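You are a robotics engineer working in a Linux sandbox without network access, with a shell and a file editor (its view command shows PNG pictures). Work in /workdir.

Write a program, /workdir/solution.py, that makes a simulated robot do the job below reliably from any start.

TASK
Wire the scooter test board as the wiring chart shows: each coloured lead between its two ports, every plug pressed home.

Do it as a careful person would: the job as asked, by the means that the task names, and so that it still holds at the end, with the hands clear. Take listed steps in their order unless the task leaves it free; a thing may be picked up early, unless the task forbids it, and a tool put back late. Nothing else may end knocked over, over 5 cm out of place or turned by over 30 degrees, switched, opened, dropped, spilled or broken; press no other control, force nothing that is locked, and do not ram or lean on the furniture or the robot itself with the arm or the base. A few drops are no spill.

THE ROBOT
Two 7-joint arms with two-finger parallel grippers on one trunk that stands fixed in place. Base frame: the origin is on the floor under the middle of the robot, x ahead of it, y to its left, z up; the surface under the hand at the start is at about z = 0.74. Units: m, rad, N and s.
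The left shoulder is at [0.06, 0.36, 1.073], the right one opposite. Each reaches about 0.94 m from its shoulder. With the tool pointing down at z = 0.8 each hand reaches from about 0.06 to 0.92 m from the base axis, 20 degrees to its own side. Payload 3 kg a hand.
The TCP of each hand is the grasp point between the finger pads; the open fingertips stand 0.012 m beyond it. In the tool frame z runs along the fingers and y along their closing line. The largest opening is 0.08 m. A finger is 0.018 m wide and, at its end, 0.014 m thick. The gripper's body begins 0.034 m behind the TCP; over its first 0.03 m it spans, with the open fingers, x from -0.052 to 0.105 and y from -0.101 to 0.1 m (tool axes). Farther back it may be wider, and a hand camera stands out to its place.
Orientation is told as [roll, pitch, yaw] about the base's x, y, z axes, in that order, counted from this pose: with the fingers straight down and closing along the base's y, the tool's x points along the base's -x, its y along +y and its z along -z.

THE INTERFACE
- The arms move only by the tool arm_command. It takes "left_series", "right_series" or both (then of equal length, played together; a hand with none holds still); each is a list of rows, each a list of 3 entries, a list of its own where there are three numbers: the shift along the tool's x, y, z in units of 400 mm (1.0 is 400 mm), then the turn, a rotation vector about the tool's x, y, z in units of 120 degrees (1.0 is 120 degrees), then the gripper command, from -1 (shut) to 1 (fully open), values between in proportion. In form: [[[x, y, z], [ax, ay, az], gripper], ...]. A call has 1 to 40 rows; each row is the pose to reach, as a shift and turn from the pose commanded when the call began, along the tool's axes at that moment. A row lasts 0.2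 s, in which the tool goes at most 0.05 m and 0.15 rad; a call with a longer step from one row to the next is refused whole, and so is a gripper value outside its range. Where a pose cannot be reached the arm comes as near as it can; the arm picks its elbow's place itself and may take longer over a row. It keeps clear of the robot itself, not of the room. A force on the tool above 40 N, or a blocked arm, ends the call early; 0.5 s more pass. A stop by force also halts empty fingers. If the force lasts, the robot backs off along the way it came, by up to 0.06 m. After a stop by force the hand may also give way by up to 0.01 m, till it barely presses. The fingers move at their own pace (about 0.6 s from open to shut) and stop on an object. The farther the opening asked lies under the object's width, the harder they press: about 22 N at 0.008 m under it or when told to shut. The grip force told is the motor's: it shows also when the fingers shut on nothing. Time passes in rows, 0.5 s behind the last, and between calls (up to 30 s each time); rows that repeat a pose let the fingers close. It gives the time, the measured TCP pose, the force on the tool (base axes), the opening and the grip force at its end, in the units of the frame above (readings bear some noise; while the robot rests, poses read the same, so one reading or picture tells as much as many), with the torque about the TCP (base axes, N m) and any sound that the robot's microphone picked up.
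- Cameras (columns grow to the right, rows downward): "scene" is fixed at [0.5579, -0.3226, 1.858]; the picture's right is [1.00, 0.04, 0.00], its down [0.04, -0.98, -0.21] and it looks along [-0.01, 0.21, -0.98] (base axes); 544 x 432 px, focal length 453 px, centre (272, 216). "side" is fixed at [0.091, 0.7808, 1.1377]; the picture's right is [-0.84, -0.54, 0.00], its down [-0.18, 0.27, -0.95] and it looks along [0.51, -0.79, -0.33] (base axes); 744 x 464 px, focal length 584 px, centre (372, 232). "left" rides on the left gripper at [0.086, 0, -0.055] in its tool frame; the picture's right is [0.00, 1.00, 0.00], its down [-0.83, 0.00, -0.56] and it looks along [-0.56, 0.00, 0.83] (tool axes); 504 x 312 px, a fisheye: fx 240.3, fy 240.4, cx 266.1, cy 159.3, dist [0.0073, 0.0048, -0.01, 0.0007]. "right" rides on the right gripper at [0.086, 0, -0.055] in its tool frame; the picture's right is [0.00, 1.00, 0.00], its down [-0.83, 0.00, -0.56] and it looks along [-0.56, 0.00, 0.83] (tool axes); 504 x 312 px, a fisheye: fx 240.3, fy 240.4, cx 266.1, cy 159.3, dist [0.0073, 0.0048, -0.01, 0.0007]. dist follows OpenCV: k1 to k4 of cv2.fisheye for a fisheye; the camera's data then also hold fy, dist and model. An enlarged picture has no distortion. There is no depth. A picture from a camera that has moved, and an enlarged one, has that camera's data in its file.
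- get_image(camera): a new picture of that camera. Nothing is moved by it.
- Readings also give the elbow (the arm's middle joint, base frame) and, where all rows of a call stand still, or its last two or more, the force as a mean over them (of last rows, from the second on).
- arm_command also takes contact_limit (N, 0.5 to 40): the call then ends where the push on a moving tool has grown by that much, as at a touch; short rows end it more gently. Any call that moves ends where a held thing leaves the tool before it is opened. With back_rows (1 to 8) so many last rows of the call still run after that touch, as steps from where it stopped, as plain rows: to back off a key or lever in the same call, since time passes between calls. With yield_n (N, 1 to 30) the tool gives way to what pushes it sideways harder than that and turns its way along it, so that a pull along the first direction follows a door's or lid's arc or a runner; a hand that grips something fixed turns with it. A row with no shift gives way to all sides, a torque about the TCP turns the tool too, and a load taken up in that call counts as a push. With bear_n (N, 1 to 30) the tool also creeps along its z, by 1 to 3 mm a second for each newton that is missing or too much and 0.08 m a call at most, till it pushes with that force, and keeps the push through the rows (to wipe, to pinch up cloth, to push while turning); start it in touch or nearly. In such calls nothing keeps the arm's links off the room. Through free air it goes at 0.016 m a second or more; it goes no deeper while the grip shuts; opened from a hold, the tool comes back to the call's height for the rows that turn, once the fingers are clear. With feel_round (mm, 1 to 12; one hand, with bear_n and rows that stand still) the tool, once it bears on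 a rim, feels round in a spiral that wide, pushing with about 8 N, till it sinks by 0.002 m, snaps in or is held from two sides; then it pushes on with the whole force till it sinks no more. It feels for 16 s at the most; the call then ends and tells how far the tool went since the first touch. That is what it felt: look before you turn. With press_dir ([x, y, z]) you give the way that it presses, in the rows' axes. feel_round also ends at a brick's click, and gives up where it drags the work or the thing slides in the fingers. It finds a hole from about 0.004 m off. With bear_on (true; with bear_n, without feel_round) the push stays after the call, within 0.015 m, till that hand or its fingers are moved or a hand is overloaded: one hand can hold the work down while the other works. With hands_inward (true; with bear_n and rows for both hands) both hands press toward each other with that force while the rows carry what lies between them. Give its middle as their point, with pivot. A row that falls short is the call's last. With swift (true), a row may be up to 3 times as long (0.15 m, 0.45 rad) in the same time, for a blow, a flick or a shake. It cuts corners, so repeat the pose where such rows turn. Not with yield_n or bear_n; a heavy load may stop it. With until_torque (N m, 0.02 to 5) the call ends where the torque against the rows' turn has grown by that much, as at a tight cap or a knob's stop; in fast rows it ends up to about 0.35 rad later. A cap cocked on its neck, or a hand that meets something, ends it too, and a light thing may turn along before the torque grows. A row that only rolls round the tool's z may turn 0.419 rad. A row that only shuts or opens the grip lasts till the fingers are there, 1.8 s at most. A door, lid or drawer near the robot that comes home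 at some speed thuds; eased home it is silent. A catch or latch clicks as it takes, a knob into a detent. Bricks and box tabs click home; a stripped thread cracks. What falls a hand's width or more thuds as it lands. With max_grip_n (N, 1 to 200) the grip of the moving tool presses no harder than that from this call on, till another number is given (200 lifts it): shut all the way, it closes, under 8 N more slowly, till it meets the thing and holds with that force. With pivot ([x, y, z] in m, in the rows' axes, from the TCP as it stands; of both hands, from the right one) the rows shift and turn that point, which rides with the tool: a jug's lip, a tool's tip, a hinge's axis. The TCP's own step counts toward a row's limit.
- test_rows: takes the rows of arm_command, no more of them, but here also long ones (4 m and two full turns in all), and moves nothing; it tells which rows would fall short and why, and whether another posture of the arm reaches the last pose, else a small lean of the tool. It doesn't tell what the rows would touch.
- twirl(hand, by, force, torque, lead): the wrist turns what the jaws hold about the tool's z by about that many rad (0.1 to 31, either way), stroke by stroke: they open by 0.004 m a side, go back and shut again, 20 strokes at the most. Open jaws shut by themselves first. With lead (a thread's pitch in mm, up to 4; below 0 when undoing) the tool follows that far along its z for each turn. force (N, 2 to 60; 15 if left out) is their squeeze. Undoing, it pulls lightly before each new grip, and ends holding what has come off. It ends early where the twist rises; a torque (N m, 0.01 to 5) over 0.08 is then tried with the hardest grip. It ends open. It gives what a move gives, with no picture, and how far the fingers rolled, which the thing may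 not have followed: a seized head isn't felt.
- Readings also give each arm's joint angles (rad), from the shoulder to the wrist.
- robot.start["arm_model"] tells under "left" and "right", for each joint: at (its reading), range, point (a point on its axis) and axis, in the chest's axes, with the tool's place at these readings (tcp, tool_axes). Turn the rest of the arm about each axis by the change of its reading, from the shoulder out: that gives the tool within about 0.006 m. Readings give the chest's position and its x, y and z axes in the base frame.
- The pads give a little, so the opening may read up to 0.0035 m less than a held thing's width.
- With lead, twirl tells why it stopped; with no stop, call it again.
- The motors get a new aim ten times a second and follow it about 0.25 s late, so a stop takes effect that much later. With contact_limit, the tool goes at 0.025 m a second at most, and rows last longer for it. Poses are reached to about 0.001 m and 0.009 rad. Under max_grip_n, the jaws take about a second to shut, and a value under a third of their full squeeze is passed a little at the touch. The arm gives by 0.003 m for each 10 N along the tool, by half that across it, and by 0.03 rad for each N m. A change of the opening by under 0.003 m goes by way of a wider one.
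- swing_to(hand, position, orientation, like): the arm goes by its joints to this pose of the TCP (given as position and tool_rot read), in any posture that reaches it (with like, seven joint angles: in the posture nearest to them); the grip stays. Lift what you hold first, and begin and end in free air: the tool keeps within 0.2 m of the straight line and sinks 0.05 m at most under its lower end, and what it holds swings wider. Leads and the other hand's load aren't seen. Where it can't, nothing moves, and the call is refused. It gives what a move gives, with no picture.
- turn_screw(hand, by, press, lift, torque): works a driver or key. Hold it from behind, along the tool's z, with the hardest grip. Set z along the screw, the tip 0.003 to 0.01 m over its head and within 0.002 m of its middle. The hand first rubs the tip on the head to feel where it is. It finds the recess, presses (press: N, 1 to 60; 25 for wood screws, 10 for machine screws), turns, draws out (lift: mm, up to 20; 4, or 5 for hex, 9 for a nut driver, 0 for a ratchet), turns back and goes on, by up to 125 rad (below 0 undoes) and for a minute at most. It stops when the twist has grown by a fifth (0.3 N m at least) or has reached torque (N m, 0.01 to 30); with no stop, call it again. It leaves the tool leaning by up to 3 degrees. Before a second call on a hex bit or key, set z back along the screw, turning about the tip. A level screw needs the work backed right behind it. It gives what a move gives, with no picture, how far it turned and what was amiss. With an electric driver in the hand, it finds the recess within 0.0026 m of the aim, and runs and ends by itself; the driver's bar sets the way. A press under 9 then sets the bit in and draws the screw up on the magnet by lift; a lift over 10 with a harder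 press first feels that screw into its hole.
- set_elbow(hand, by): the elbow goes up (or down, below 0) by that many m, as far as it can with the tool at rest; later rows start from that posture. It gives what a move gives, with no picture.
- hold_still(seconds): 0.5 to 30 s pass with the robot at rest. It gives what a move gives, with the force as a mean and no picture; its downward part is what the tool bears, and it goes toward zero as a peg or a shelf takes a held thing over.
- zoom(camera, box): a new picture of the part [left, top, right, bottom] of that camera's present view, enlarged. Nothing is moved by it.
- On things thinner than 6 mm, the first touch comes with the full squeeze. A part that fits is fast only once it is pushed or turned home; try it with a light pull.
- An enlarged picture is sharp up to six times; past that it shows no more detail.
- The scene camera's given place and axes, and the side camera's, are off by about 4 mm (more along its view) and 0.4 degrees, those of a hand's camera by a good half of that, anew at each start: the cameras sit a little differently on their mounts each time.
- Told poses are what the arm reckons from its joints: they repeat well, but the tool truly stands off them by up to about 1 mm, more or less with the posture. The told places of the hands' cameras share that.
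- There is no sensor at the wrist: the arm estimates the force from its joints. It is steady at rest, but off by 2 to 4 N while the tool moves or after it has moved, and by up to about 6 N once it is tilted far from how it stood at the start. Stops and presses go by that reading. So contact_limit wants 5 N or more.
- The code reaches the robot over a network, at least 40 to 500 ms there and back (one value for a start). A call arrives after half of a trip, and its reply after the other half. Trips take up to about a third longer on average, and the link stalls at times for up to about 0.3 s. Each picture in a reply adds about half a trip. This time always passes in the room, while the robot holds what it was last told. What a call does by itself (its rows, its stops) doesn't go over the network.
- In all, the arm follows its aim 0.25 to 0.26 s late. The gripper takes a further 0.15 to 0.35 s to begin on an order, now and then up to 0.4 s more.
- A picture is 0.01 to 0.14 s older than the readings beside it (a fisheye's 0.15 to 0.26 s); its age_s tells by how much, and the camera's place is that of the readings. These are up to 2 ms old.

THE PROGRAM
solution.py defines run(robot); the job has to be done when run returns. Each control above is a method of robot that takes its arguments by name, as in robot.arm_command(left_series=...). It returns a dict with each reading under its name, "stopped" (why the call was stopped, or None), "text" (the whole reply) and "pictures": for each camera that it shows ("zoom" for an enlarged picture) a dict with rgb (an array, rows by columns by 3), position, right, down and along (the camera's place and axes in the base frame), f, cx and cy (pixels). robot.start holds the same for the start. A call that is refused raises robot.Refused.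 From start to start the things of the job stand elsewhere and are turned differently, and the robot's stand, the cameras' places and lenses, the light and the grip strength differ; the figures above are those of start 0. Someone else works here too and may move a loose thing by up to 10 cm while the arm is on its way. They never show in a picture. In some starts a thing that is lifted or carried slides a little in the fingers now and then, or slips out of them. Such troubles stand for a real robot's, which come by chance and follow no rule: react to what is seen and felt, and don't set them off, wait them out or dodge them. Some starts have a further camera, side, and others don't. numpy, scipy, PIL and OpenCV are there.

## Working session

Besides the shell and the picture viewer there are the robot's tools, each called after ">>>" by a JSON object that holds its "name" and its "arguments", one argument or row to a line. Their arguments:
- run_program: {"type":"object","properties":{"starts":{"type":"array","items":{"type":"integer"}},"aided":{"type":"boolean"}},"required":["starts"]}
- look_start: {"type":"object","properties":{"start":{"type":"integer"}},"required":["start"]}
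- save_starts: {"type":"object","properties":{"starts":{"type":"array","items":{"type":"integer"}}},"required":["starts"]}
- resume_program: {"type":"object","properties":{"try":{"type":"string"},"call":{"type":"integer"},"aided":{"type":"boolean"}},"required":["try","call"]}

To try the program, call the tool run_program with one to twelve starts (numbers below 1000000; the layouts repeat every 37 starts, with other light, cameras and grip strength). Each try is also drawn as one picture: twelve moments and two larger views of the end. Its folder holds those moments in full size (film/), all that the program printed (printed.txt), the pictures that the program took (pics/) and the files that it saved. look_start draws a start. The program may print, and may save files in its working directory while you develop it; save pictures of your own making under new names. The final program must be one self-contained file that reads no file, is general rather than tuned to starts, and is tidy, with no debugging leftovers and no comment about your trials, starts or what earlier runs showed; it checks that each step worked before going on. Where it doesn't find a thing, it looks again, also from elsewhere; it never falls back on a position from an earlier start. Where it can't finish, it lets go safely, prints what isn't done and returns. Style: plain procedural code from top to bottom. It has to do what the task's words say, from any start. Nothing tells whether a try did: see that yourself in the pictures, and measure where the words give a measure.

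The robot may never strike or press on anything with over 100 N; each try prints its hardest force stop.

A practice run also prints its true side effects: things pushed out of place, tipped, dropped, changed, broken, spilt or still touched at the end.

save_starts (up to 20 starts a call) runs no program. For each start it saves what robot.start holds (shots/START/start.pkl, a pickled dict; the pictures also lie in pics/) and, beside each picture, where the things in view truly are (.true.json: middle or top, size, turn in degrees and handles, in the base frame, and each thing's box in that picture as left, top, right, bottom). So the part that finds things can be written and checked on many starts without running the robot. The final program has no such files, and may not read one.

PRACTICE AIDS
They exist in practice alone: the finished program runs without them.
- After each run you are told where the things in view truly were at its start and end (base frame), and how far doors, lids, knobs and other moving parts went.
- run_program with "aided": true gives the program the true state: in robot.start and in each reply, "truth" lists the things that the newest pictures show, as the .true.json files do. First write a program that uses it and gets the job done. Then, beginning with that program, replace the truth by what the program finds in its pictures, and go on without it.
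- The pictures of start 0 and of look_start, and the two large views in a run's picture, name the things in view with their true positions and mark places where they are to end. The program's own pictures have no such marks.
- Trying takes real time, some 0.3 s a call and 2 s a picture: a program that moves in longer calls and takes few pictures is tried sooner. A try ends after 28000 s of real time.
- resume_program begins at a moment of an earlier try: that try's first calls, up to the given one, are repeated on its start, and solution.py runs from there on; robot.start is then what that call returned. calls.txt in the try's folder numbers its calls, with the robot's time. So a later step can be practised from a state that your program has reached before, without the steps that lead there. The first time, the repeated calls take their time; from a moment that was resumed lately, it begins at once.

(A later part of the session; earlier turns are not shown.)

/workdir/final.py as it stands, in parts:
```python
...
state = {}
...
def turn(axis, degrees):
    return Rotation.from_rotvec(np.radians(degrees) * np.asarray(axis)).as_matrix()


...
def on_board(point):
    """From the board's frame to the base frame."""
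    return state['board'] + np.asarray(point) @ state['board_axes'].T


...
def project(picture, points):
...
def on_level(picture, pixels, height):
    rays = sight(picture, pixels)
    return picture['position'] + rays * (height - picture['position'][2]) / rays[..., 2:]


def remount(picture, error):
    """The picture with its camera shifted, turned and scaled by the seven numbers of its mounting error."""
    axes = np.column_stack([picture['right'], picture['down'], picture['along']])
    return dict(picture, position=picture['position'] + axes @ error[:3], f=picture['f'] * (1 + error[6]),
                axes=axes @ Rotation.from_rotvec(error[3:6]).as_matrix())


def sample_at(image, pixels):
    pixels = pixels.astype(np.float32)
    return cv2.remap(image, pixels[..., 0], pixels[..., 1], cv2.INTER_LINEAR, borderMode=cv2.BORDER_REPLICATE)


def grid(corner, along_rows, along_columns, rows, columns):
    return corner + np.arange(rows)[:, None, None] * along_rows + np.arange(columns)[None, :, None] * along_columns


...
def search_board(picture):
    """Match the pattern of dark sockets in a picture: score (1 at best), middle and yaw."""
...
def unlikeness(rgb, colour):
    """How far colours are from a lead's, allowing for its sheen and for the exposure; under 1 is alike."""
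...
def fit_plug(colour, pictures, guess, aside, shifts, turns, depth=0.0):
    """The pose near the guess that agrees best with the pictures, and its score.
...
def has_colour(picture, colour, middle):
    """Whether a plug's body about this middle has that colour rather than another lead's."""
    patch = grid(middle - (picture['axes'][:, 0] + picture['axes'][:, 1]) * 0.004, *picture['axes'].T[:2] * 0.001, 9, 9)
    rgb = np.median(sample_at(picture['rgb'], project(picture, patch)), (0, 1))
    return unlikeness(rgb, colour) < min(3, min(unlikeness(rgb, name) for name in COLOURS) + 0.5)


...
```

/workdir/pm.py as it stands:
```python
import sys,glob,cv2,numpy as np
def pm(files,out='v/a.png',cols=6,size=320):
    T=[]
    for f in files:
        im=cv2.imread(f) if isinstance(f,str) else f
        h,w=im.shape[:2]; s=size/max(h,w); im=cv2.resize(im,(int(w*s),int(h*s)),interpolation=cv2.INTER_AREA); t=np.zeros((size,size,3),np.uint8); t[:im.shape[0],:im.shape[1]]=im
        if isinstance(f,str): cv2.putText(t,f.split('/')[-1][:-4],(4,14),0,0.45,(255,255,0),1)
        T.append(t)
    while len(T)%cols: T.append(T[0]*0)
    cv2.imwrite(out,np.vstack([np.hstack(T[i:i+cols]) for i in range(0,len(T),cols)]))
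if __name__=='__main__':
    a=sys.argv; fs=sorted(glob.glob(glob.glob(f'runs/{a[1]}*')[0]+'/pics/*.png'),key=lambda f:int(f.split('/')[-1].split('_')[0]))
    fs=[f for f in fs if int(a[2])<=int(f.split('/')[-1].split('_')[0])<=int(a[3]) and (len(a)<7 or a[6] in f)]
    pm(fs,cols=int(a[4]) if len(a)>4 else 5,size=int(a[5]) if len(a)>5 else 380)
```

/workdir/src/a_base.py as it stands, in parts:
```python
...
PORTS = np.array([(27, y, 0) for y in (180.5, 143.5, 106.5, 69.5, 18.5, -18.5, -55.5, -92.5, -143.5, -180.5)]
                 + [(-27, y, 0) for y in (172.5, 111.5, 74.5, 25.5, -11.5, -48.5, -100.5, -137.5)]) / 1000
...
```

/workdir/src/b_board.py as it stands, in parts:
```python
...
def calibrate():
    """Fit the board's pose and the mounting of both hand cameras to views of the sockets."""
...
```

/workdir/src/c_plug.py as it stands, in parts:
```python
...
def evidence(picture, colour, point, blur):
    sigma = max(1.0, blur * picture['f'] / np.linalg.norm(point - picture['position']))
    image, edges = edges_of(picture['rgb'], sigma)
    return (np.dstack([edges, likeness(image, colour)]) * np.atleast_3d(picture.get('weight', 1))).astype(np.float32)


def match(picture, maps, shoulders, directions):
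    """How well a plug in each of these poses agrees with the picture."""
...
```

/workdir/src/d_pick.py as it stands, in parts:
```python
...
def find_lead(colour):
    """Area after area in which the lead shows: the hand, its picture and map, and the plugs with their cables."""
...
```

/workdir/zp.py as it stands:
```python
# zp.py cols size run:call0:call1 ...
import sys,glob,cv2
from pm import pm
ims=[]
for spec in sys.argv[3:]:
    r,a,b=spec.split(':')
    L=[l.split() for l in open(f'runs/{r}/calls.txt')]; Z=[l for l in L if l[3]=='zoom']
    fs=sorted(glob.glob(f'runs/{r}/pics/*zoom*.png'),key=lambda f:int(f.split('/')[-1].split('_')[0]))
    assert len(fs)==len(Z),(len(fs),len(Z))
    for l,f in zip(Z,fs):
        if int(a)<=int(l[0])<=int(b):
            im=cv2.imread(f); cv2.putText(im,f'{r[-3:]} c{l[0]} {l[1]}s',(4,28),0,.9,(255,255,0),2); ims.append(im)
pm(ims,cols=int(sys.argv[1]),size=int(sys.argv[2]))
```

View /workdir/v/a.png

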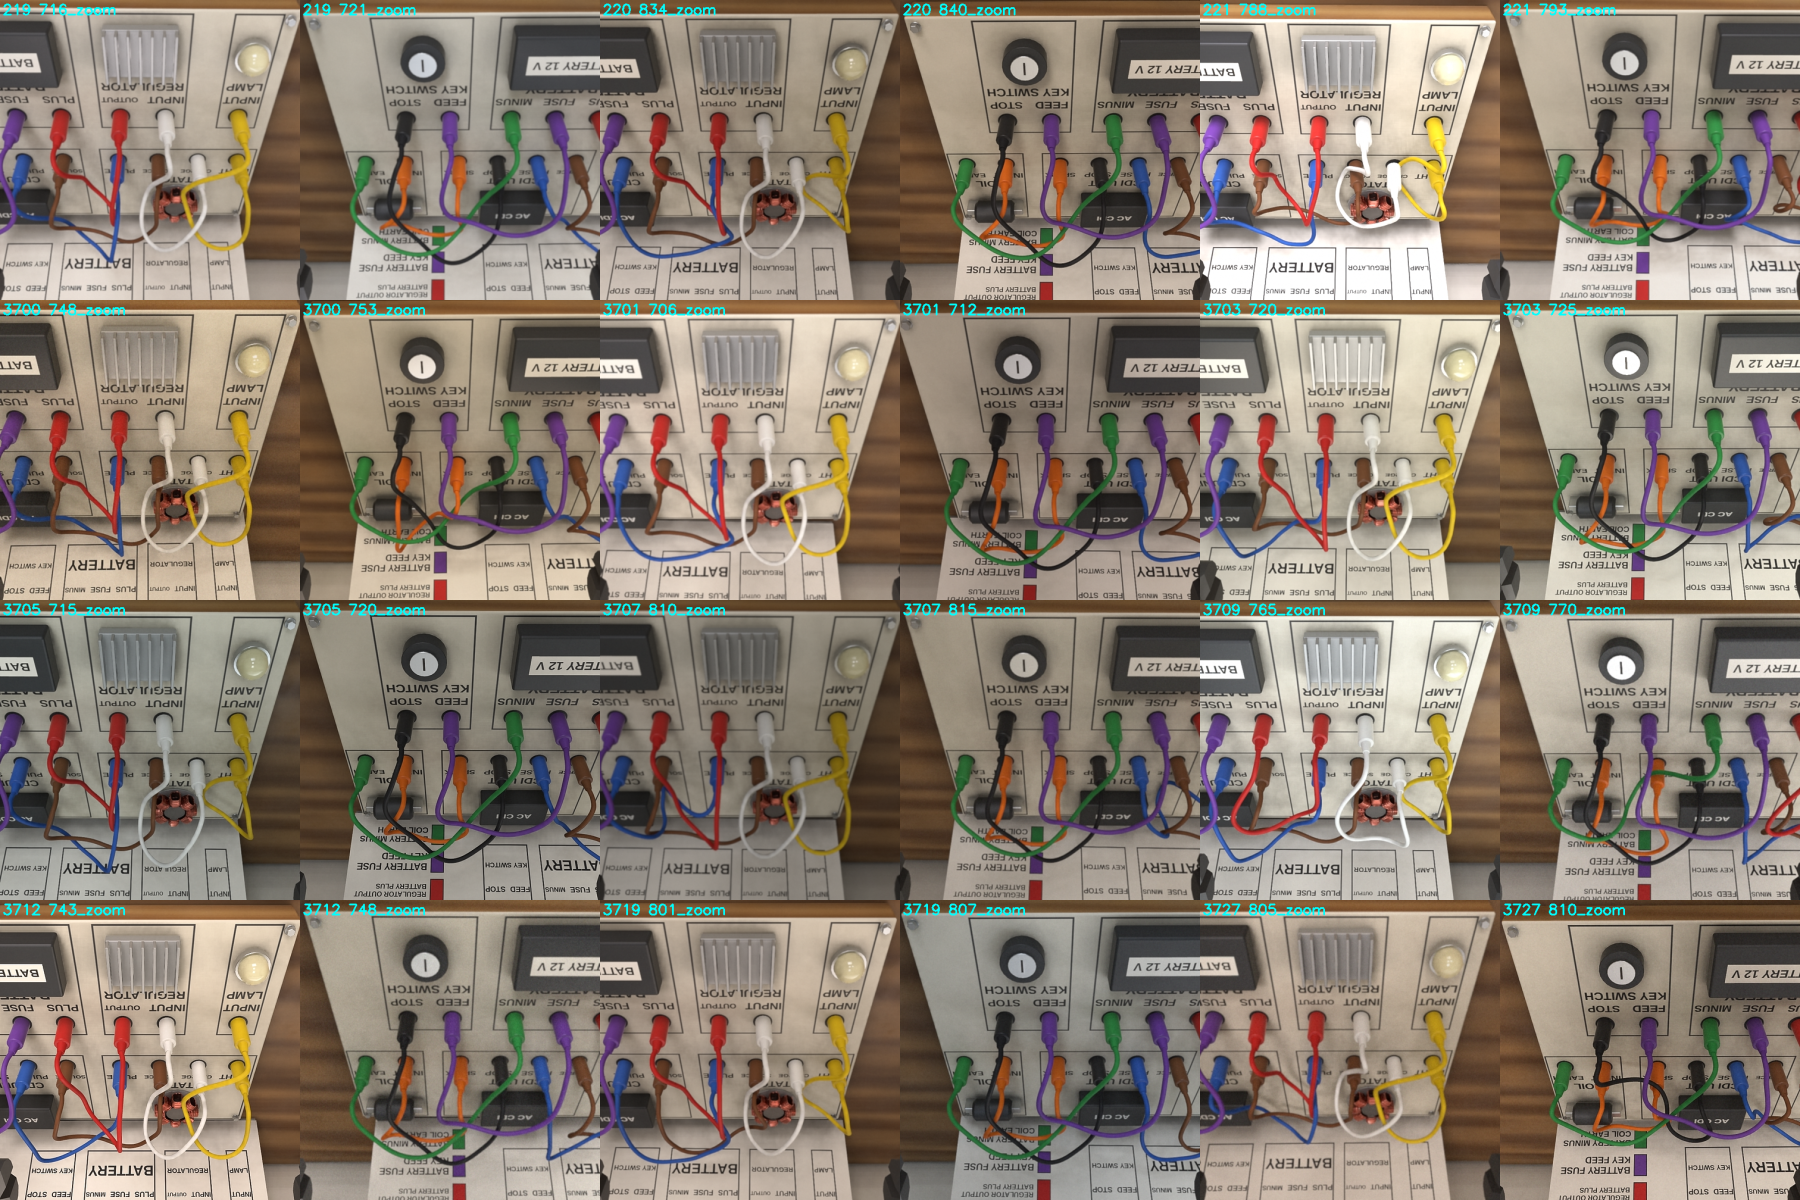

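```bash
cd /workdir; sed -n 240,258p runs/028_start3727/calls.txt | tr '\n' ';'; python3 zp.py 6 300 028_start3727:240:258 028_start3727:371:470 ; cp v/a.png v/a1.png; python3 zp.py 5 380 028_start221:294:312 028_start221:725:735; cp v/a.png v/a2.png
```

```text
240 432.9 s zoom;241 433.8 s zoom;242 434.6 s zoom;243 435.6 s zoom;244 439.0 s arm_command;245 439.2 s zoom;246 441.2 s arm_command;247 442.5 s arm_command;248 445.6 s arm_command;249 447.1 s arm_command;250 450.6 s arm_command;251 454.3 s arm_command;252 455.3 s set_elbow;253 456.2 s set_elbow;254 457.2 s set_elbow;255 457.4 s zoom;256 461.3 s arm_command;257 461.4 s zoom;258 461.7 s zoom;
```

View /workdir/v/a1.png

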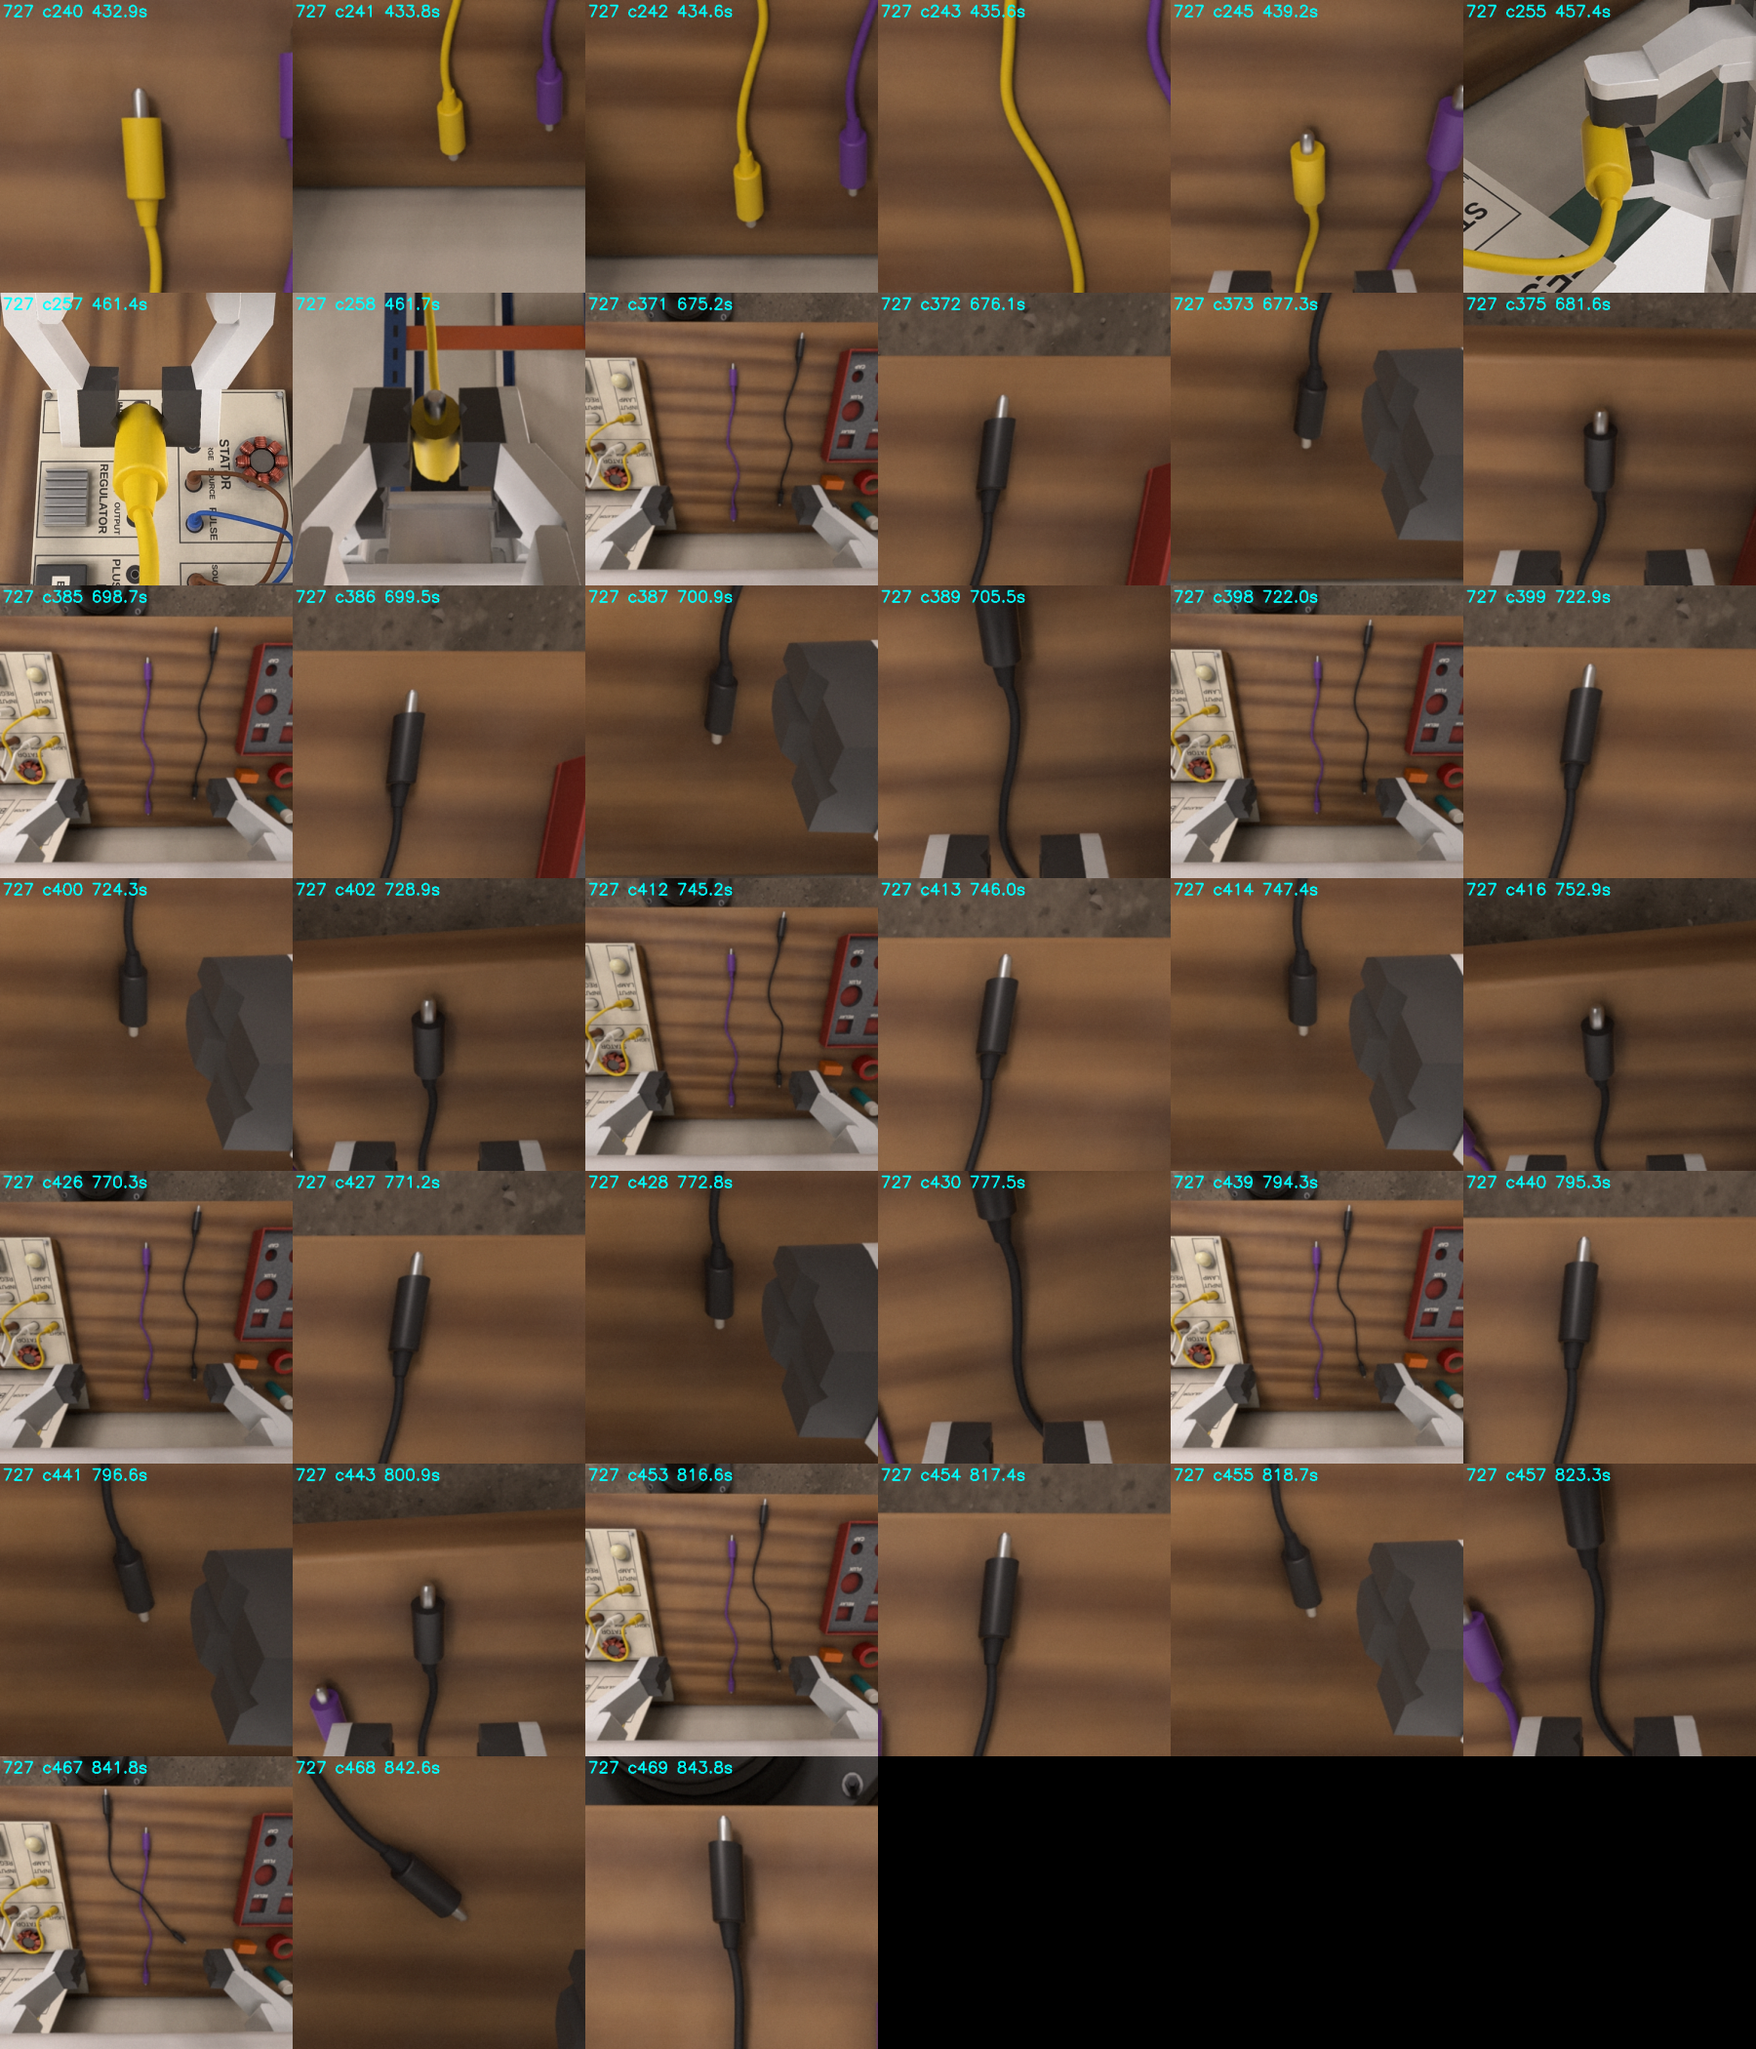

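```bash
cd /workdir; cat > rp.py <<'E'
import glob,json,cv2,numpy as np
import final as S
def pics(r):
    L=[l.split() for l in open(f'runs/{r}/calls.txt')]; Z=[l for l in L if l[3]=='zoom']
    fs=sorted(glob.glob(f'runs/{r}/pics/*zoom*.png'),key=lambda f:int(f.split('/')[-1].split('_')[0]))
    return {int(l[0]):f for l,f in zip(Z,fs)}
def load(f,bal=1,mount=np.zeros(7)):
    j=json.load(open(f[:-3]+'json')); j={k:np.array(v) if isinstance(v,list) else v for k,v in j.items()}
    p=S.remount(j,mount); p['rgb']=np.clip(cv2.imread(f)[...,::-1]*bal,0,255).astype(np.uint8); return p
def balance(r):
    P=pics(r); ks=sorted(P); sc,mid,yaw=S.search_board(load(P[ks[0]])); S.state.update(board=mid,board_axes=S.turn(S.Z,yaw),seated={})
    out={}
    for h,k in (('left',ks[4]),('right',ks[9])):
        p=load(P[k]); bare=S.on_board(S.grid(np.array([-0.01,-0.05,0]),S.X/500,S.Y/500,10,50))
        m=np.median(S.sample_at(p['rgb'],S.project(p,bare)),(0,1)); g=S.BOARD_TINT/m; out[h]=g/g[1]; out[h+'_board']=m
    return out
if __name__=='__main__':
    np.set_printoptions(precision=2,suppress=True,linewidth=200)
    r='028_start3727'; P=pics(r); B=balance(r); print(B, list(S.COLOURS))
    for e,c in ((372,375),(399,402),(413,416),(440,443),(469,471)):
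        pe,pc=load(P[e],B['left']),load(P[c],B['left'])
        pt=S.on_level(pe,[pe['rgb'].shape[1]/2,pe['rgb'].shape[0]/2],0.7465)
        plug,s=S.fit_plug('black',[pe],(pt-S.X*0.013,-S.X),S.Y,(0.004,0.003,0.0002),(10,4))
        plug2,s2=S.fit_plug('black',[pe,pc],plug,np.cross(S.Z,plug[1]),(0.003,0.003,0.001),(3,6),0.006)
        print(c,'scores %.2f %.2f'%(s,s2))
        for p in (pe,pc):
            middle=plug2[0]-plug2[1]*0.013
            patch=S.grid(middle-(p['axes'][:,0]+p['axes'][:,1])*0.004,*p['axes'].T[:2]*0.001,9,9)
            rgb=np.median(S.sample_at(p['rgb'],S.project(p,patch)),(0,1))
            print('   ',rgb,np.array([S.unlikeness(rgb,n) for n in S.COLOURS]),S.has_colour(p,'black',middle))
E
python3 rp.py
```

```text
{'left': array([0.94, 1.  , 1.03]), 'left_board': array([194., 176., 156.]), 'right': array([0.96, 1.  , 1.04]), 'right_board': array([165., 152., 133.])} ['yellow', 'orange', 'red', 'brown', 'green', 'blue', 'purple', 'black', 'white']
375 scores 0.80 0.80
    [44. 43. 42.] [4.06 3.86 3.81 2.42 3.59 3.76 3.5  0.43 2.43] True
    [50. 50. 48.] [3.89 3.75 3.8  2.37 3.39 3.67 3.53 0.55 2.22] True
402 scores 0.79 0.76
    [46. 45. 45.] [4.1  3.89 3.77 2.49 3.61 3.64 3.37 0.29 2.37] True
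    [45. 43. 43.] [4.11 3.86 3.71 2.41 3.71 3.72 3.34 0.6  2.45] True
416 scores 0.84 0.74
    [48. 46. 46.] [4.06 3.81 3.67 2.37 3.66 3.66 3.29 0.56 2.35] True
    [42. 41. 40.] [4.09 3.9  3.84 2.45 3.62 3.81 3.54 0.47 2.5 ] True
443 scores 0.82 0.81
    [45. 44. 44.] [4.12 3.91 3.79 2.5  3.63 3.66 3.38 0.3  2.4 ] True
    [48. 46. 47.] [4.13 3.88 3.67 2.47 3.71 3.59 3.2  0.63 2.39] True
471 scores 0.87 0.72
    [46. 46. 45.] [4.03 3.88 3.86 2.5  3.49 3.67 3.51 0.29 2.34] True
    [51. 47. 46.] [3.93 3.6  3.47 2.06 3.73 3.8  3.27 1.12 2.42] True
```

View /workdir/v/a2.png

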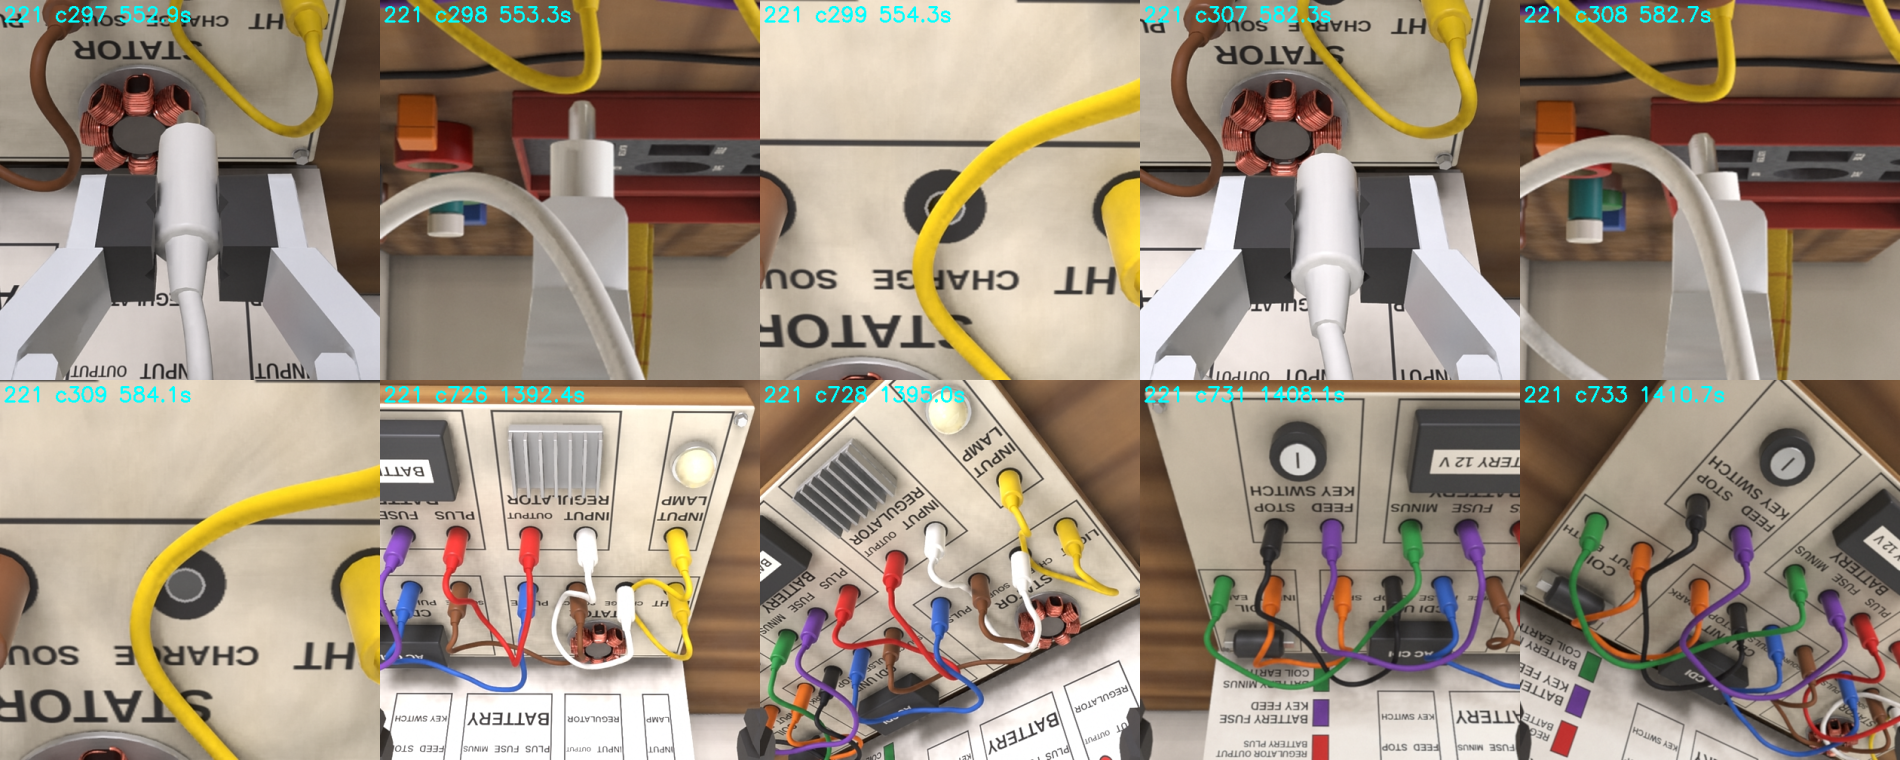

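```bash
cd /workdir; cat > bz.py <<'E'
import sys,glob,json,numpy as np
from rp import pics
np.set_printoptions(precision=4,suppress=True,linewidth=200)
for d in sorted(sum((glob.glob(f'runs/{r}_*') for r in sys.argv[1:]),[])):
    r=d.split('/')[1]; P=pics(r); ks=sorted(P); L=[l.split() for l in open(d+'/calls.txt')]
    pos=lambda k:np.array(json.load(open(P[k][:-3]+'json'))['position'])
    t=[float(l[1]) for l in L]
    print(r,'cal z',pos(ks[4])[2],pos(ks[9])[2],'chart',pos(ks[10]),'survey',pos(ks[11])[2],pos(ks[12])[2],'feel s',[round(t[k+1]-t[k],1) for k in (ks[4],ks[9])])
E
python3 bz.py 027 028; grep -h -E 'felt|calibrated' runs/026_*/log.txt | cut -c1-110 | grep felt | awk '{print $5,$6,$7,$8,$9,$10}' | tr '\n' ';'
```

```text
027_start201 cal z 0.867 0.8668 chart [ 0.6044 -0.0734  1.0027] survey 1.0421 1.0412 feel s [3.4, 3.0]
027_start203 cal z 0.8679 0.8659 chart [0.5536 0.0786 1.0002] survey 1.043 1.0419 feel s [3.6, 3.7]
027_start206 cal z 0.8681 0.866 chart [0.5524 0.0799 0.9983] survey 1.0429 1.0407 feel s [3.4, 3.4]
027_start207 cal z 0.8669 0.8658 chart [0.5035 0.0307 1.0005] survey 1.0425 1.0408 feel s [3.4, 3.3]
027_start210 cal z 0.8677 0.8663 chart [0.5531 0.0282 1.0023] survey 1.0423 1.0416 feel s [3.4, 3.6]
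027_start211 cal z 0.8678 0.8657 chart [0.6038 0.0311 0.9999] survey 1.0421 1.0407 feel s [3.3, 3.2]
027_start213 cal z 0.868 0.8659 chart [ 0.5023 -0.0711  1.0022] survey 1.0426 1.0426 feel s [3.6, 3.6]
027_start214 cal z 0.8667 0.867 chart [0.6037 0.0291 1.0013] survey 1.0419 1.0412 feel s [3.6, 3.4]
027_start215 cal z 0.8666 0.8667 chart [ 0.6054 -0.1195  1.0001] survey 1.0418 1.0405 feel s [3.4, 3.6]
027_start216 cal z 0.8673 0.8661 chart [ 0.6048 -0.0689  1.0005] survey 1.0426 1.0426 feel s [3.7, 3.4]
027_start217 cal z 0.8672 0.8664 chart [0.5029 0.0291 1.0004] survey 1.0424 1.0408 feel s [3.6, 3.5]
027_start218 cal z 0.8676 0.8665 chart [0.4545 0.0783 1.0028] survey 1.0421 1.041 feel s [3.5, 3.4]
028_start219 cal z 0.8675 0.8663 chart [ 0.4524 -0.0217  1.0012] survey 1.0416 1.0405 feel s [3.4, 3.2]
028_start220 cal z 0.867 0.8661 chart [0.4518 0.0768 1.0004] survey 1.0429 1.0412 feel s [3.4, 3.5]
028_start221 cal z 0.8676 0.8658 chart [ 0.6038 -0.1198  1.0006] survey 1.0419 1.041 feel s [3.2, 3.5]
028_start3700 cal z 0.8679 0.8661 chart [ 0.5027 -0.0696  1.0006] survey 1.043 1.0407 feel s [3.3, 3.1]
028_start3701 cal z 0.8675 0.8664 chart [ 0.503  -0.0712  1.0002] survey 1.0423 1.0408 feel s [3.6, 3.2]
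028_start3703 cal z 0.8676 0.8671 chart [ 0.5559 -0.1202  1.0002] survey 1.0418 1.0412 feel s [3.4, 3.2]
028_start3705 cal z 0.8671 0.8663 chart [ 0.5546 -0.0217  0.9999] survey 1.0416 1.0409 feel s [3.6, 3.5]
028_start3707 cal z 0.8672 0.8664 chart [ 0.4512 -0.0198  1.0013] survey 1.0423 1.0413 feel s [3.3, 3.3]
028_start3709 cal z 0.8681 0.8668 chart [ 0.6026 -0.1202  1.001 ] survey 1.0421 1.0405 feel s [3.4, 3.2]
028_start3712 cal z 0.867 0.866 chart [ 0.5032 -0.072   0.9996] survey 1.0426 1.0412 feel s [3.4, 3.6]
028_start3719 cal z 0.8673 0.8659 chart [ 0.6028 -0.0209  1.0004] survey 1.0417 1.0412 feel s [3.5, 3.1]
028_start3727 cal z 0.868 0.866 chart [ 0.4534 -0.1187  1.0019] survey 1.0421 1.041 feel s [3.4, 3.5]
left 0.7641 [0.6, -1.4, 2.4] ;right 0.7645 [0.5, -1.4, -0.6] ;left 0.7643 [1.5, 2.2, 1.3] ;right 0.7654 [1.8, 0.5, 1.1] ;left 0.7645 [0.2, -1.0, 1.4] ;right 0.7643 [-0.2, -2.7, -0.9] ;left 0.7644 [-0.5, 0.0, -1.4] ;right 0.7645 [0.0, -0.8, 0.3] ;left 0.7636 [0.2, 2.9, 2.0] ;right 0.7642 [-1.9, -1.4, 1.3] ;left 0.765 [0.0, -1.0, 1.3] ;right 0.7643 [-2.3, -1.9, 0.8] ;left 0.7641 [-1.6, 1.2, -1.0] ;right 0.7643 [1.7, 0.3, 1.0] ;left 0.7642 [0.5, -0.7, 2.5] ;right 0.7642 [-1.0, -0.8, 0.1] ;left 0.7644 [-0.4, 2.3, 1.2] ;right 0.7646 [2.0, 0.7, -1.3] ;left 0.7648 [0.5, -2.2, 0.1] ;right 0.765 [0.1, -1.3, 1.3] ;left 0.7646999999999999 [-1.8, 0.3, 2.2] ;right 0.7644 [0.4, 0.2, -0.1] ;left 0.7644 [1.0, 2.4, -0.4] ;right 0.7645 [0.4, -1.2, 1.0] ;
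```

```bash
cd /workdir; cat > rp2.py <<'E'
from rp import *
np.set_printoptions(precision=4,suppress=True,linewidth=200)
def setup(r):
    P=pics(r); q=[]
    def look_at(hand,point,size):
        k=q.pop(0); p=load(P[k],S.state['balance'][hand],S.state['mount'][hand]); p['hand']=hand; p['k']=k; return p
    S.look_at=look_at
    S.go=S.move=S.rest=lambda *a,**k:None
    S.feel_board=lambda h:0.7643
    S.without_fingers=lambda p,h:dict(p,weight=np.ones(p['rgb'].shape[:2],np.float32))
    S.viewpoint=lambda h,p,a,d:(p,a)
    S.state.update(seated={},surveys={},tried=[],mishaps=0,drags=0,opening={},mount={h:np.zeros(7) for h in S.HANDS},balance={h:np.ones(3) for h in S.HANDS})
    ks=sorted(P); sc,mid,yaw=S.search_board(load(P[ks[0]])); S.state.update(board=mid,board_axes=S.turn(S.Z,yaw))
    q+=ks[:10]; S.calibrate(); print(S.state['board'],S.state['mount'],S.state['balance'])
    return P,q
if __name__=='__main__':
    P,q=setup('028_start3727')
    f0=S.fit_plug
    def fp(colour,pictures,guess,*a):
        plug,s=f0(colour,pictures,guess,*a); mid=plug[0]-plug[1]*0.013
        each=[float(S.match(p,S.evidence(p,colour,mid,0.00025),plug[0][None],plug[1][None])[0]) for p in pictures]
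        print('  fit',[p['k'] for p in pictures],'%.2f'%s,np.round(each,2),plug[0],plug[1],'moved',(plug[0]-guess[0])*1000,S.has_colour(pictures[-1],colour,mid)); return plug,s
    S.fit_plug=fp
    for ks in ((371,372,373,375),(398,399,400,402),(412,413,414,416),(439,440,441,443)):
        q[:]=ks; S.state['surveys']={}
        hand,picture,standing,ends=next(S.find_lead('black'))
        plug,close,cable=min(ends,key=lambda e:e[0][0][0])
        c=S.look_at('left',0,0)
        fp('black',[close,c],plug,np.cross(S.Z,plug[1]),(0.0015,0.0015,0.001),(3,6),0.006)
E
python3 rp2.py
```

```text
[ 0.5253 -0.1207  0.7643] {'left': array([ 0.0013, -0.0003, -0.0011, -0.0039,  0.0042,  0.0228, -0.0026]), 'right': array([ 0.0011, -0.001 , -0.0008,  0.0037,  0.    ,  0.0211, -0.0008])} {'left': array([0.9435, 1.    , 1.0267]), 'right': array([0.9581, 1.    , 1.04  ])}
  fit [372] 0.66 [0.76] [0.4053 0.3433 0.7449] [ 0.9889  0.0221 -0.1467] moved [-0.1033  1.2444 -1.8601] True
  fit [372] 0.91 [1.] [0.3796 0.3427 0.7488] [-0.9886 -0.0225  0.149 ] moved [0.2665 0.7361 1.977 ] True
  fit [373] 0.67 [0.74] [0.7007 0.3329 0.7474] [ 0.9976 -0.0478  0.0506] moved [-2.5741  0.6145  0.6243] True
  fit [373] 0.51 [0.57] [0.6746 0.3334 0.7464] [-0.9988  0.0353 -0.0342] moved [-2.6984  1.096  -0.4168] True
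  fit [372, 375] 0.69 [1.01 0.43] [0.3792 0.3443 0.7456] [-0.9904 -0.0038  0.138 ] moved [-0.4392  1.5256 -3.1965] False
  fit [399] 0.67 [0.72] [0.3971 0.3144 0.7471] [ 0.997  -0.0737  0.0219] moved [ 1.4945 -0.5914  0.2865] True
  fit [399] 0.85 [0.93] [0.3712 0.3159 0.7482] [-0.9924  0.0615  0.1067] moved [1.5484 0.9911 1.3809] True
  fit [400] 0.73 [0.81] [0.6888 0.3343 0.7474] [0.9963 0.0744 0.043 ] moved [-3.5278 -1.245   0.6302] True
  fit [400] 0.58 [0.66] [0.6636 0.3319 0.7479] [-0.9902 -0.1081  0.0881] moved [-3.1031  0.9539  1.122 ] True
  fit [399, 402] 0.68 [0.96 0.44] [0.3706 0.3169 0.7454] [-0.992   0.0709  0.1049] moved [-0.5179  0.9892 -2.7547] False
  fit [413] 0.67 [0.73] [0.3972 0.3135 0.747 ] [ 0.9932 -0.1149  0.0201] moved [ 0.4642 -1.4458  0.1738] True
  fit [413] 0.84 [0.89] [0.3713 0.3165 0.7465] [-0.9947  0.1006 -0.0204] moved [ 0.6449  1.5426 -0.3177] True
  fit [414] 0.70 [0.77] [0.6891 0.3343 0.7473] [0.9966 0.0688 0.0458] moved [-2.9909 -2.2532  0.5219] True
  fit [414] 0.55 [0.62] [0.6634 0.3326 0.7471] [-0.997  -0.0707  0.0304] moved [-3.0629  0.5914  0.3255] True
  fit [413, 416] 0.66 [0.93 0.41] [0.371  0.3172 0.7445] [-0.9929  0.1157 -0.0266] moved [-0.3229  0.7322 -1.9446] False
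  fit [440] 0.68 [0.74] [0.3972 0.2833 0.7469] [ 0.9944 -0.105   0.0085] moved [ 1.5992 -2.4071  0.0762] True
  fit [440] 0.89 [1.] [0.371  0.2851 0.7492] [-0.9804  0.0371  0.1937] moved [ 1.4222 -0.6039  2.4542] True
  fit [441] 0.63 [0.7] [0.6843 0.3329 0.7477] [0.9545 0.2909 0.0665] moved [-3.1127 -1.0498  0.8588] True
  fit [441] 0.52 [0.59] [0.6597 0.3248 0.7461] [-0.9482 -0.3133 -0.0517] moved [-3.272  -0.2438 -0.7401] True
  fit [440, 443] 0.70 [1.12 0.38] [0.3699 0.2862 0.7435] [-0.9809  0.0428  0.1899] moved [-1.0969  1.1323 -5.7299] False
```

```bash
cd /workdir; grep -h calibrated runs/026_*/log.txt runs/023_*/log.txt | sed 's/.*calibrated//' | tr -s ' ' | cut -c1-200 | head -24; cat > rp3.py <<'E'
from rp2 import *
import sys
def detail(r,show=True):
    V=[]; f0=S.find_sockets
    def fs(p):
        f=f0(p); V.append((p,f)); return f
    S.find_sockets=fs; P,q=setup(r); S.find_sockets=f0
    print(r,'yaw',np.degrees(np.arctan2(S.state['board_axes'][1,0],S.state['board_axes'][0,0])))
    for p,f in V:
        cam=S.remount(p,S.state['mount'][p['hand']])
        if f:
            m=(S.on_level(cam,list(f.values()),S.state['board'][2])-S.on_board(S.PORTS[list(f)]))[:,:2]*1000
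            m0=(S.on_level(p,list(f.values()),S.state['board'][2])-S.on_board(S.PORTS[list(f)]))[:,:2]*1000
            print(p['k'],p['hand'],len(f),'mean',m.mean(0).round(2),'sd',m.std(0).round(2),'raw mean',m0.mean(0).round(2),'sd',m0.std(0).round(2))
    return V
if __name__=='__main__': detail(sys.argv[1])
E
python3 rp3.py 028_start3727
```

```text
 [0.5251 0.0294 0.7641 0.0727] [-0.0007 0.0007 -0.0004 -0. 0.0029 -0.0013 -0.0011] [-0.0003 -0.0011 0.0023 0.0009 -0.0037 -0.0023 -0.0051] [18, 18, 12, 17, 10, 18, 18, 11, 16, 9] 0.28295977174184805
 [ 0.5253 -0.0206 0.7651 -0.0912] [ 0.002 0.0017 -0.0021 0.0019 -0.0011 0.0038 -0.0031] [ 0.002 0.0021 0.0023 -0.0015 -0.0066 0.0033 -0.0006] [18, 18, 12, 17, 10, 18, 18, 11, 16, 9] 0.1684636326950111
 [ 0.6752 -0.0202 0.7644 0.2817] [ 0.001 -0.0011 -0.0014 -0.0033 -0.0025 -0.0013 -0.0006] [-0.0026 0.0018 0.0022 -0.002 0.0045 -0.0087 -0.0029] [18, 18, 12, 17, 10, 18, 18, 11, 16, 9] 0.30942053848637
 [ 0.5252 -0.021 0.7644 0.5056] [-0.0025 -0.0026 -0.0021 -0.0047 0.0043 -0.0099 0.004 ] [ 0.0006 0.0009 0.0006 0.0019 0.001 -0.0093 -0.0061] [18, 18, 12, 17, 10, 18, 18, 11, 16, 9] 0.3944282028513228
 [ 0.6748 -0.0201 0.7641 -0.1871] [ 0.0007 0.0018 -0.0013 -0.0023 0.0048 0.0052 -0.0016] [-0.002 -0.0019 -0.0023 -0.0018 0.0035 -0.0014 0.0015] [18, 18, 12, 17, 10, 18, 18, 11, 16, 9] 0.27264385004660
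 [ 0.6756 -0.0205 0.7644 -0.3883] [ 0.0006 0.0018 0.0014 0.0029 0.0016 0.0083 -0.0023] [ 0.0017 0.0027 0.0014 0.0021 0.0004 0.0045 -0.001 ] [18, 18, 12, 16, 10, 18, 18, 11, 16, 9] 0.29317331284292647
 [ 0.575 -0.0704 0.7641 0.7379] [-0.0014 -0.0028 0.0024 -0.0036 0.0051 -0.0152 0.0043] [ 0.0024 -0.0003 0.0034 0.0013 -0.0013 -0.0194 -0.0022] [18, 18, 12, 16, 9, 18, 18, 11, 16, 8] 0.5310819425076803
 [0.5247 0.0797 0.7642 0.3971] [ 0.0003 0.0038 0.0027 -0.0015 -0.0004 -0.0073 -0.0006] [-0.0008 0.0003 -0.0012 -0.0017 0.0019 -0.0095 -0.0018] [18, 18, 12, 16, 9, 18, 18, 11, 16, 9] 0.2062045700790571
 [ 0.5747 -0.0205 0.7645 -0.3645] [ 0.001 -0.0006 0.0005 0.0027 -0.0017 0.0073 -0.0048] [ 0.0008 0.0007 -0.0042 -0.0059 -0.0002 0.0049 0.0029] [18, 18, 12, 16, 9, 18, 18, 11, 16, 9] 0.2182227171325465
 [ 0.5258 -0.12 0.765 0.1615] [ 0.0008 -0.0002 0.0035 0.0012 0.0015 -0.001 0.0022] [-0.002 -0.0029 0.0044 -0.0006 0.0039 -0.0018 0.0018] [18, 18, 11, 16, 9, 18, 18, 11, 16, 9] 0.4271311097990542
 [ 0.6253 -0.1207 0.7646 0.1008] [ 0.0016 0.0019 -0.0014 -0.002 -0. -0.0037 0.0027] [ 0.0015 0.0002 -0.0004 -0.0015 0.0008 -0.0035 -0.0058] [18, 18, 12, 17, 10, 18, 18, 11, 16, 9] 0.3416634890639893
 [ 0.5757 -0.0709 0.7644 0.3438] [ 0.0009 0.003 0.0003 -0.0026 -0.0014 -0.0002 -0.0032] [-0.0001 0.0015 -0.0015 0.0025 0.0022 -0.0103 -0.0054] [18, 18, 12, 17, 10, 18, 18, 11, 16, 9] 0.396996925622532
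 [ 0.5756 -0.0714 0.7646 0.6629] [ 0.0006 0.0007 -0.0017 0.001 0.0029 -0.0112 0.0007] [-0.0021 -0.0008 -0.0001 -0.0021 0.0009 -0.0156 -0.0084] [18, 18, 12, 17, 10, 18, 18, 11, 16, 9] 0.331480276089263
 [ 0.5744 -0.0706 0.7641 0.3497] [-0.0011 -0.0019 0.0002 -0.0058 -0.0001 -0.0057 -0.0015] [-0.0008 -0.0003 0.0031 0.0018 -0.0002 -0.0047 -0.0045] [18, 18, 12, 16, 10, 18, 18, 11, 16, 9] 0.265687164416
 [ 0.5249 -0.0205 0.7643 0.0597] [ 0.0011 0.0029 0.0007 0.0006 -0.0018 0.0011 -0.005 ] [-0.0003 0.0013 -0.0009 0.0035 0.0016 -0.0012 -0.0024] [18, 18, 12, 16, 9, 18, 18, 11, 16, 9] 0.30380522804450355
 [ 0.6253 -0.1216 0.7646 0.2176] [ 0.001 0.0007 -0.0024 0.0015 0.0052 -0.0105 -0.0014] [ 0.0019 0.0006 0.0022 0.0011 0.0007 -0.0069 -0.0018] [18, 18, 12, 17, 10, 18, 18, 11, 16, 9] 0.22985985252140623
 [ 0.675 -0.02 0.7641 0.5966] [ 0.0018 -0.0016 0.0028 0.002 0.0008 -0.0096 0.0007] [ 0.0019 0.0008 -0.0062 -0.0043 -0.0019 -0.0104 0.0017] [18, 18, 11, 16, 9, 18, 18, 11, 16, 9] 0.3291094251830611
 [ 0.6253 -0.0206 0.7643 -0.5532] [ 0.0009 -0.0025 -0.0004 0.0032 0.0039 0.0069 -0.0048] [ 0.0019 0.0017 -0.0008 0.0012 -0.0048 0.0078 -0.0002] [18, 18, 12, 17, 10, 18, 18, 11, 16, 9] 0.35776140817022
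 [ 0.5755 -0.12 0.7644 0.1128] [ 0.0004 0.0005 0.0011 -0.0027 0.0024 0.0009 0.0006] [-0.0007 0.001 -0.0008 -0.0014 -0.0018 -0.0086 -0.0006] [18, 18, 12, 16, 10, 18, 18, 11, 16, 9] 0.14851640074581543
 [ 0.5253 -0.0198 0.7644 -0.3314] [-0.0004 -0.0002 0.0007 -0.0003 -0.0002 0.0084 -0.0009] [-0.0004 -0.0017 0.0052 0.0019 0.0003 0.0086 0.002 ] [18, 18, 12, 17, 10, 18, 18, 11, 16, 8] 0.277612289735747
 [ 0.6248 -0.121 0.7644 -0.2257] [-0.0009 0.0006 0.0004 -0.0037 0.0002 -0.0011 0.0021] [ 0.0027 0.0006 -0.0017 0.0023 0.0026 0.0024 -0.0025] [18, 18, 12, 17, 10, 18, 18, 11, 16, 9] 0.2891616969825465
 [ 0.6755 -0.1206 0.7643 0.418 ] [-0.0015 0.0014 0.0018 -0.0022 0.0032 -0.0053 0.0007] [ 0.0016 -0.0011 0.0016 -0.0023 0.0013 -0.0079 -0.0032] [18, 18, 12, 16, 10, 18, 18, 11, 16, 9] 0.248200589556010
 [ 0.575 -0.0698 0.7645 -0.0195] [-0.0003 -0.0008 0.0017 0.0012 0.0048 0.0007 -0.0009] [-0.0009 0.0015 0.0037 0.0097 -0.0053 0.0021 -0.0044] [18, 18, 12, 16, 9, 18, 18, 11, 16, 9] 0.35628297406280085
 [ 0.6246 -0.1199 0.7634 0.1889] [ 0.0002 0.0012 -0.0017 0.0005 -0.0011 -0.0047 -0.0014] [-0.0013 -0.002 -0.0021 -0.0025 0.002 0.0039 0.0006] [18, 18, 12, 17, 10, 18, 18, 11, 16, 9] 0.2000051293734075
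[ 0.5253 -0.1207  0.7643] {'left': array([ 0.0013, -0.0003, -0.0011, -0.0039,  0.0042,  0.0228, -0.0026]), 'right': array([ 0.0011, -0.001 , -0.0008,  0.0037,  0.    ,  0.0211, -0.0008])} {'left': array([0.9435, 1.    , 1.0267]), 'right': array([0.9581, 1.    , 1.04  ])}
028_start3727 yaw -1.1193474565847892
3 left 18 mean [ 0.3  -0.01] sd [0.07 0.1 ] raw mean [ 0.14 -2.85] sd [2.6  0.91]
5 left 18 mean [0.44 0.33] sd [0.06 0.3 ] raw mean [-1.7   0.38] sd [1.97 0.93]
7 left 12 mean [-0.83  0.39] sd [0.28 0.37] raw mean [-1.06 -1.97] sd [1.77 1.06]
9 left 17 mean [ 1.2  -0.48] sd [0.06 0.18] raw mean [ 3.17 -2.24] sd [2.25 0.99]
11 left 10 mean [0.78 0.2 ] sd [0.23 0.32] raw mean [ 0.69 -1.93] sd [1.64 0.86]
17 right 18 mean [-0.07 -0.32] sd [0.09 0.26] raw mean [ 1.16 -1.56] sd [2.29 0.6 ]
19 right 18 mean [-1.15  0.2 ] sd [0.24 0.28] raw mean [-0.14  1.97] sd [2.24 0.52]
21 right 11 mean [0.55 0.43] sd [0.42 0.4 ] raw mean [ 2.02 -0.91] sd [1.24 0.5 ]
23 right 16 mean [-1.2  -0.46] sd [0.33 0.22] raw mean [-1.73 -2.87] sd [2.36 0.66]
25 right 9 mean [-0.44  0.22] sd [0.38 0.36] raw mean [ 1.33 -1.06] sd [1.06 0.57]
```

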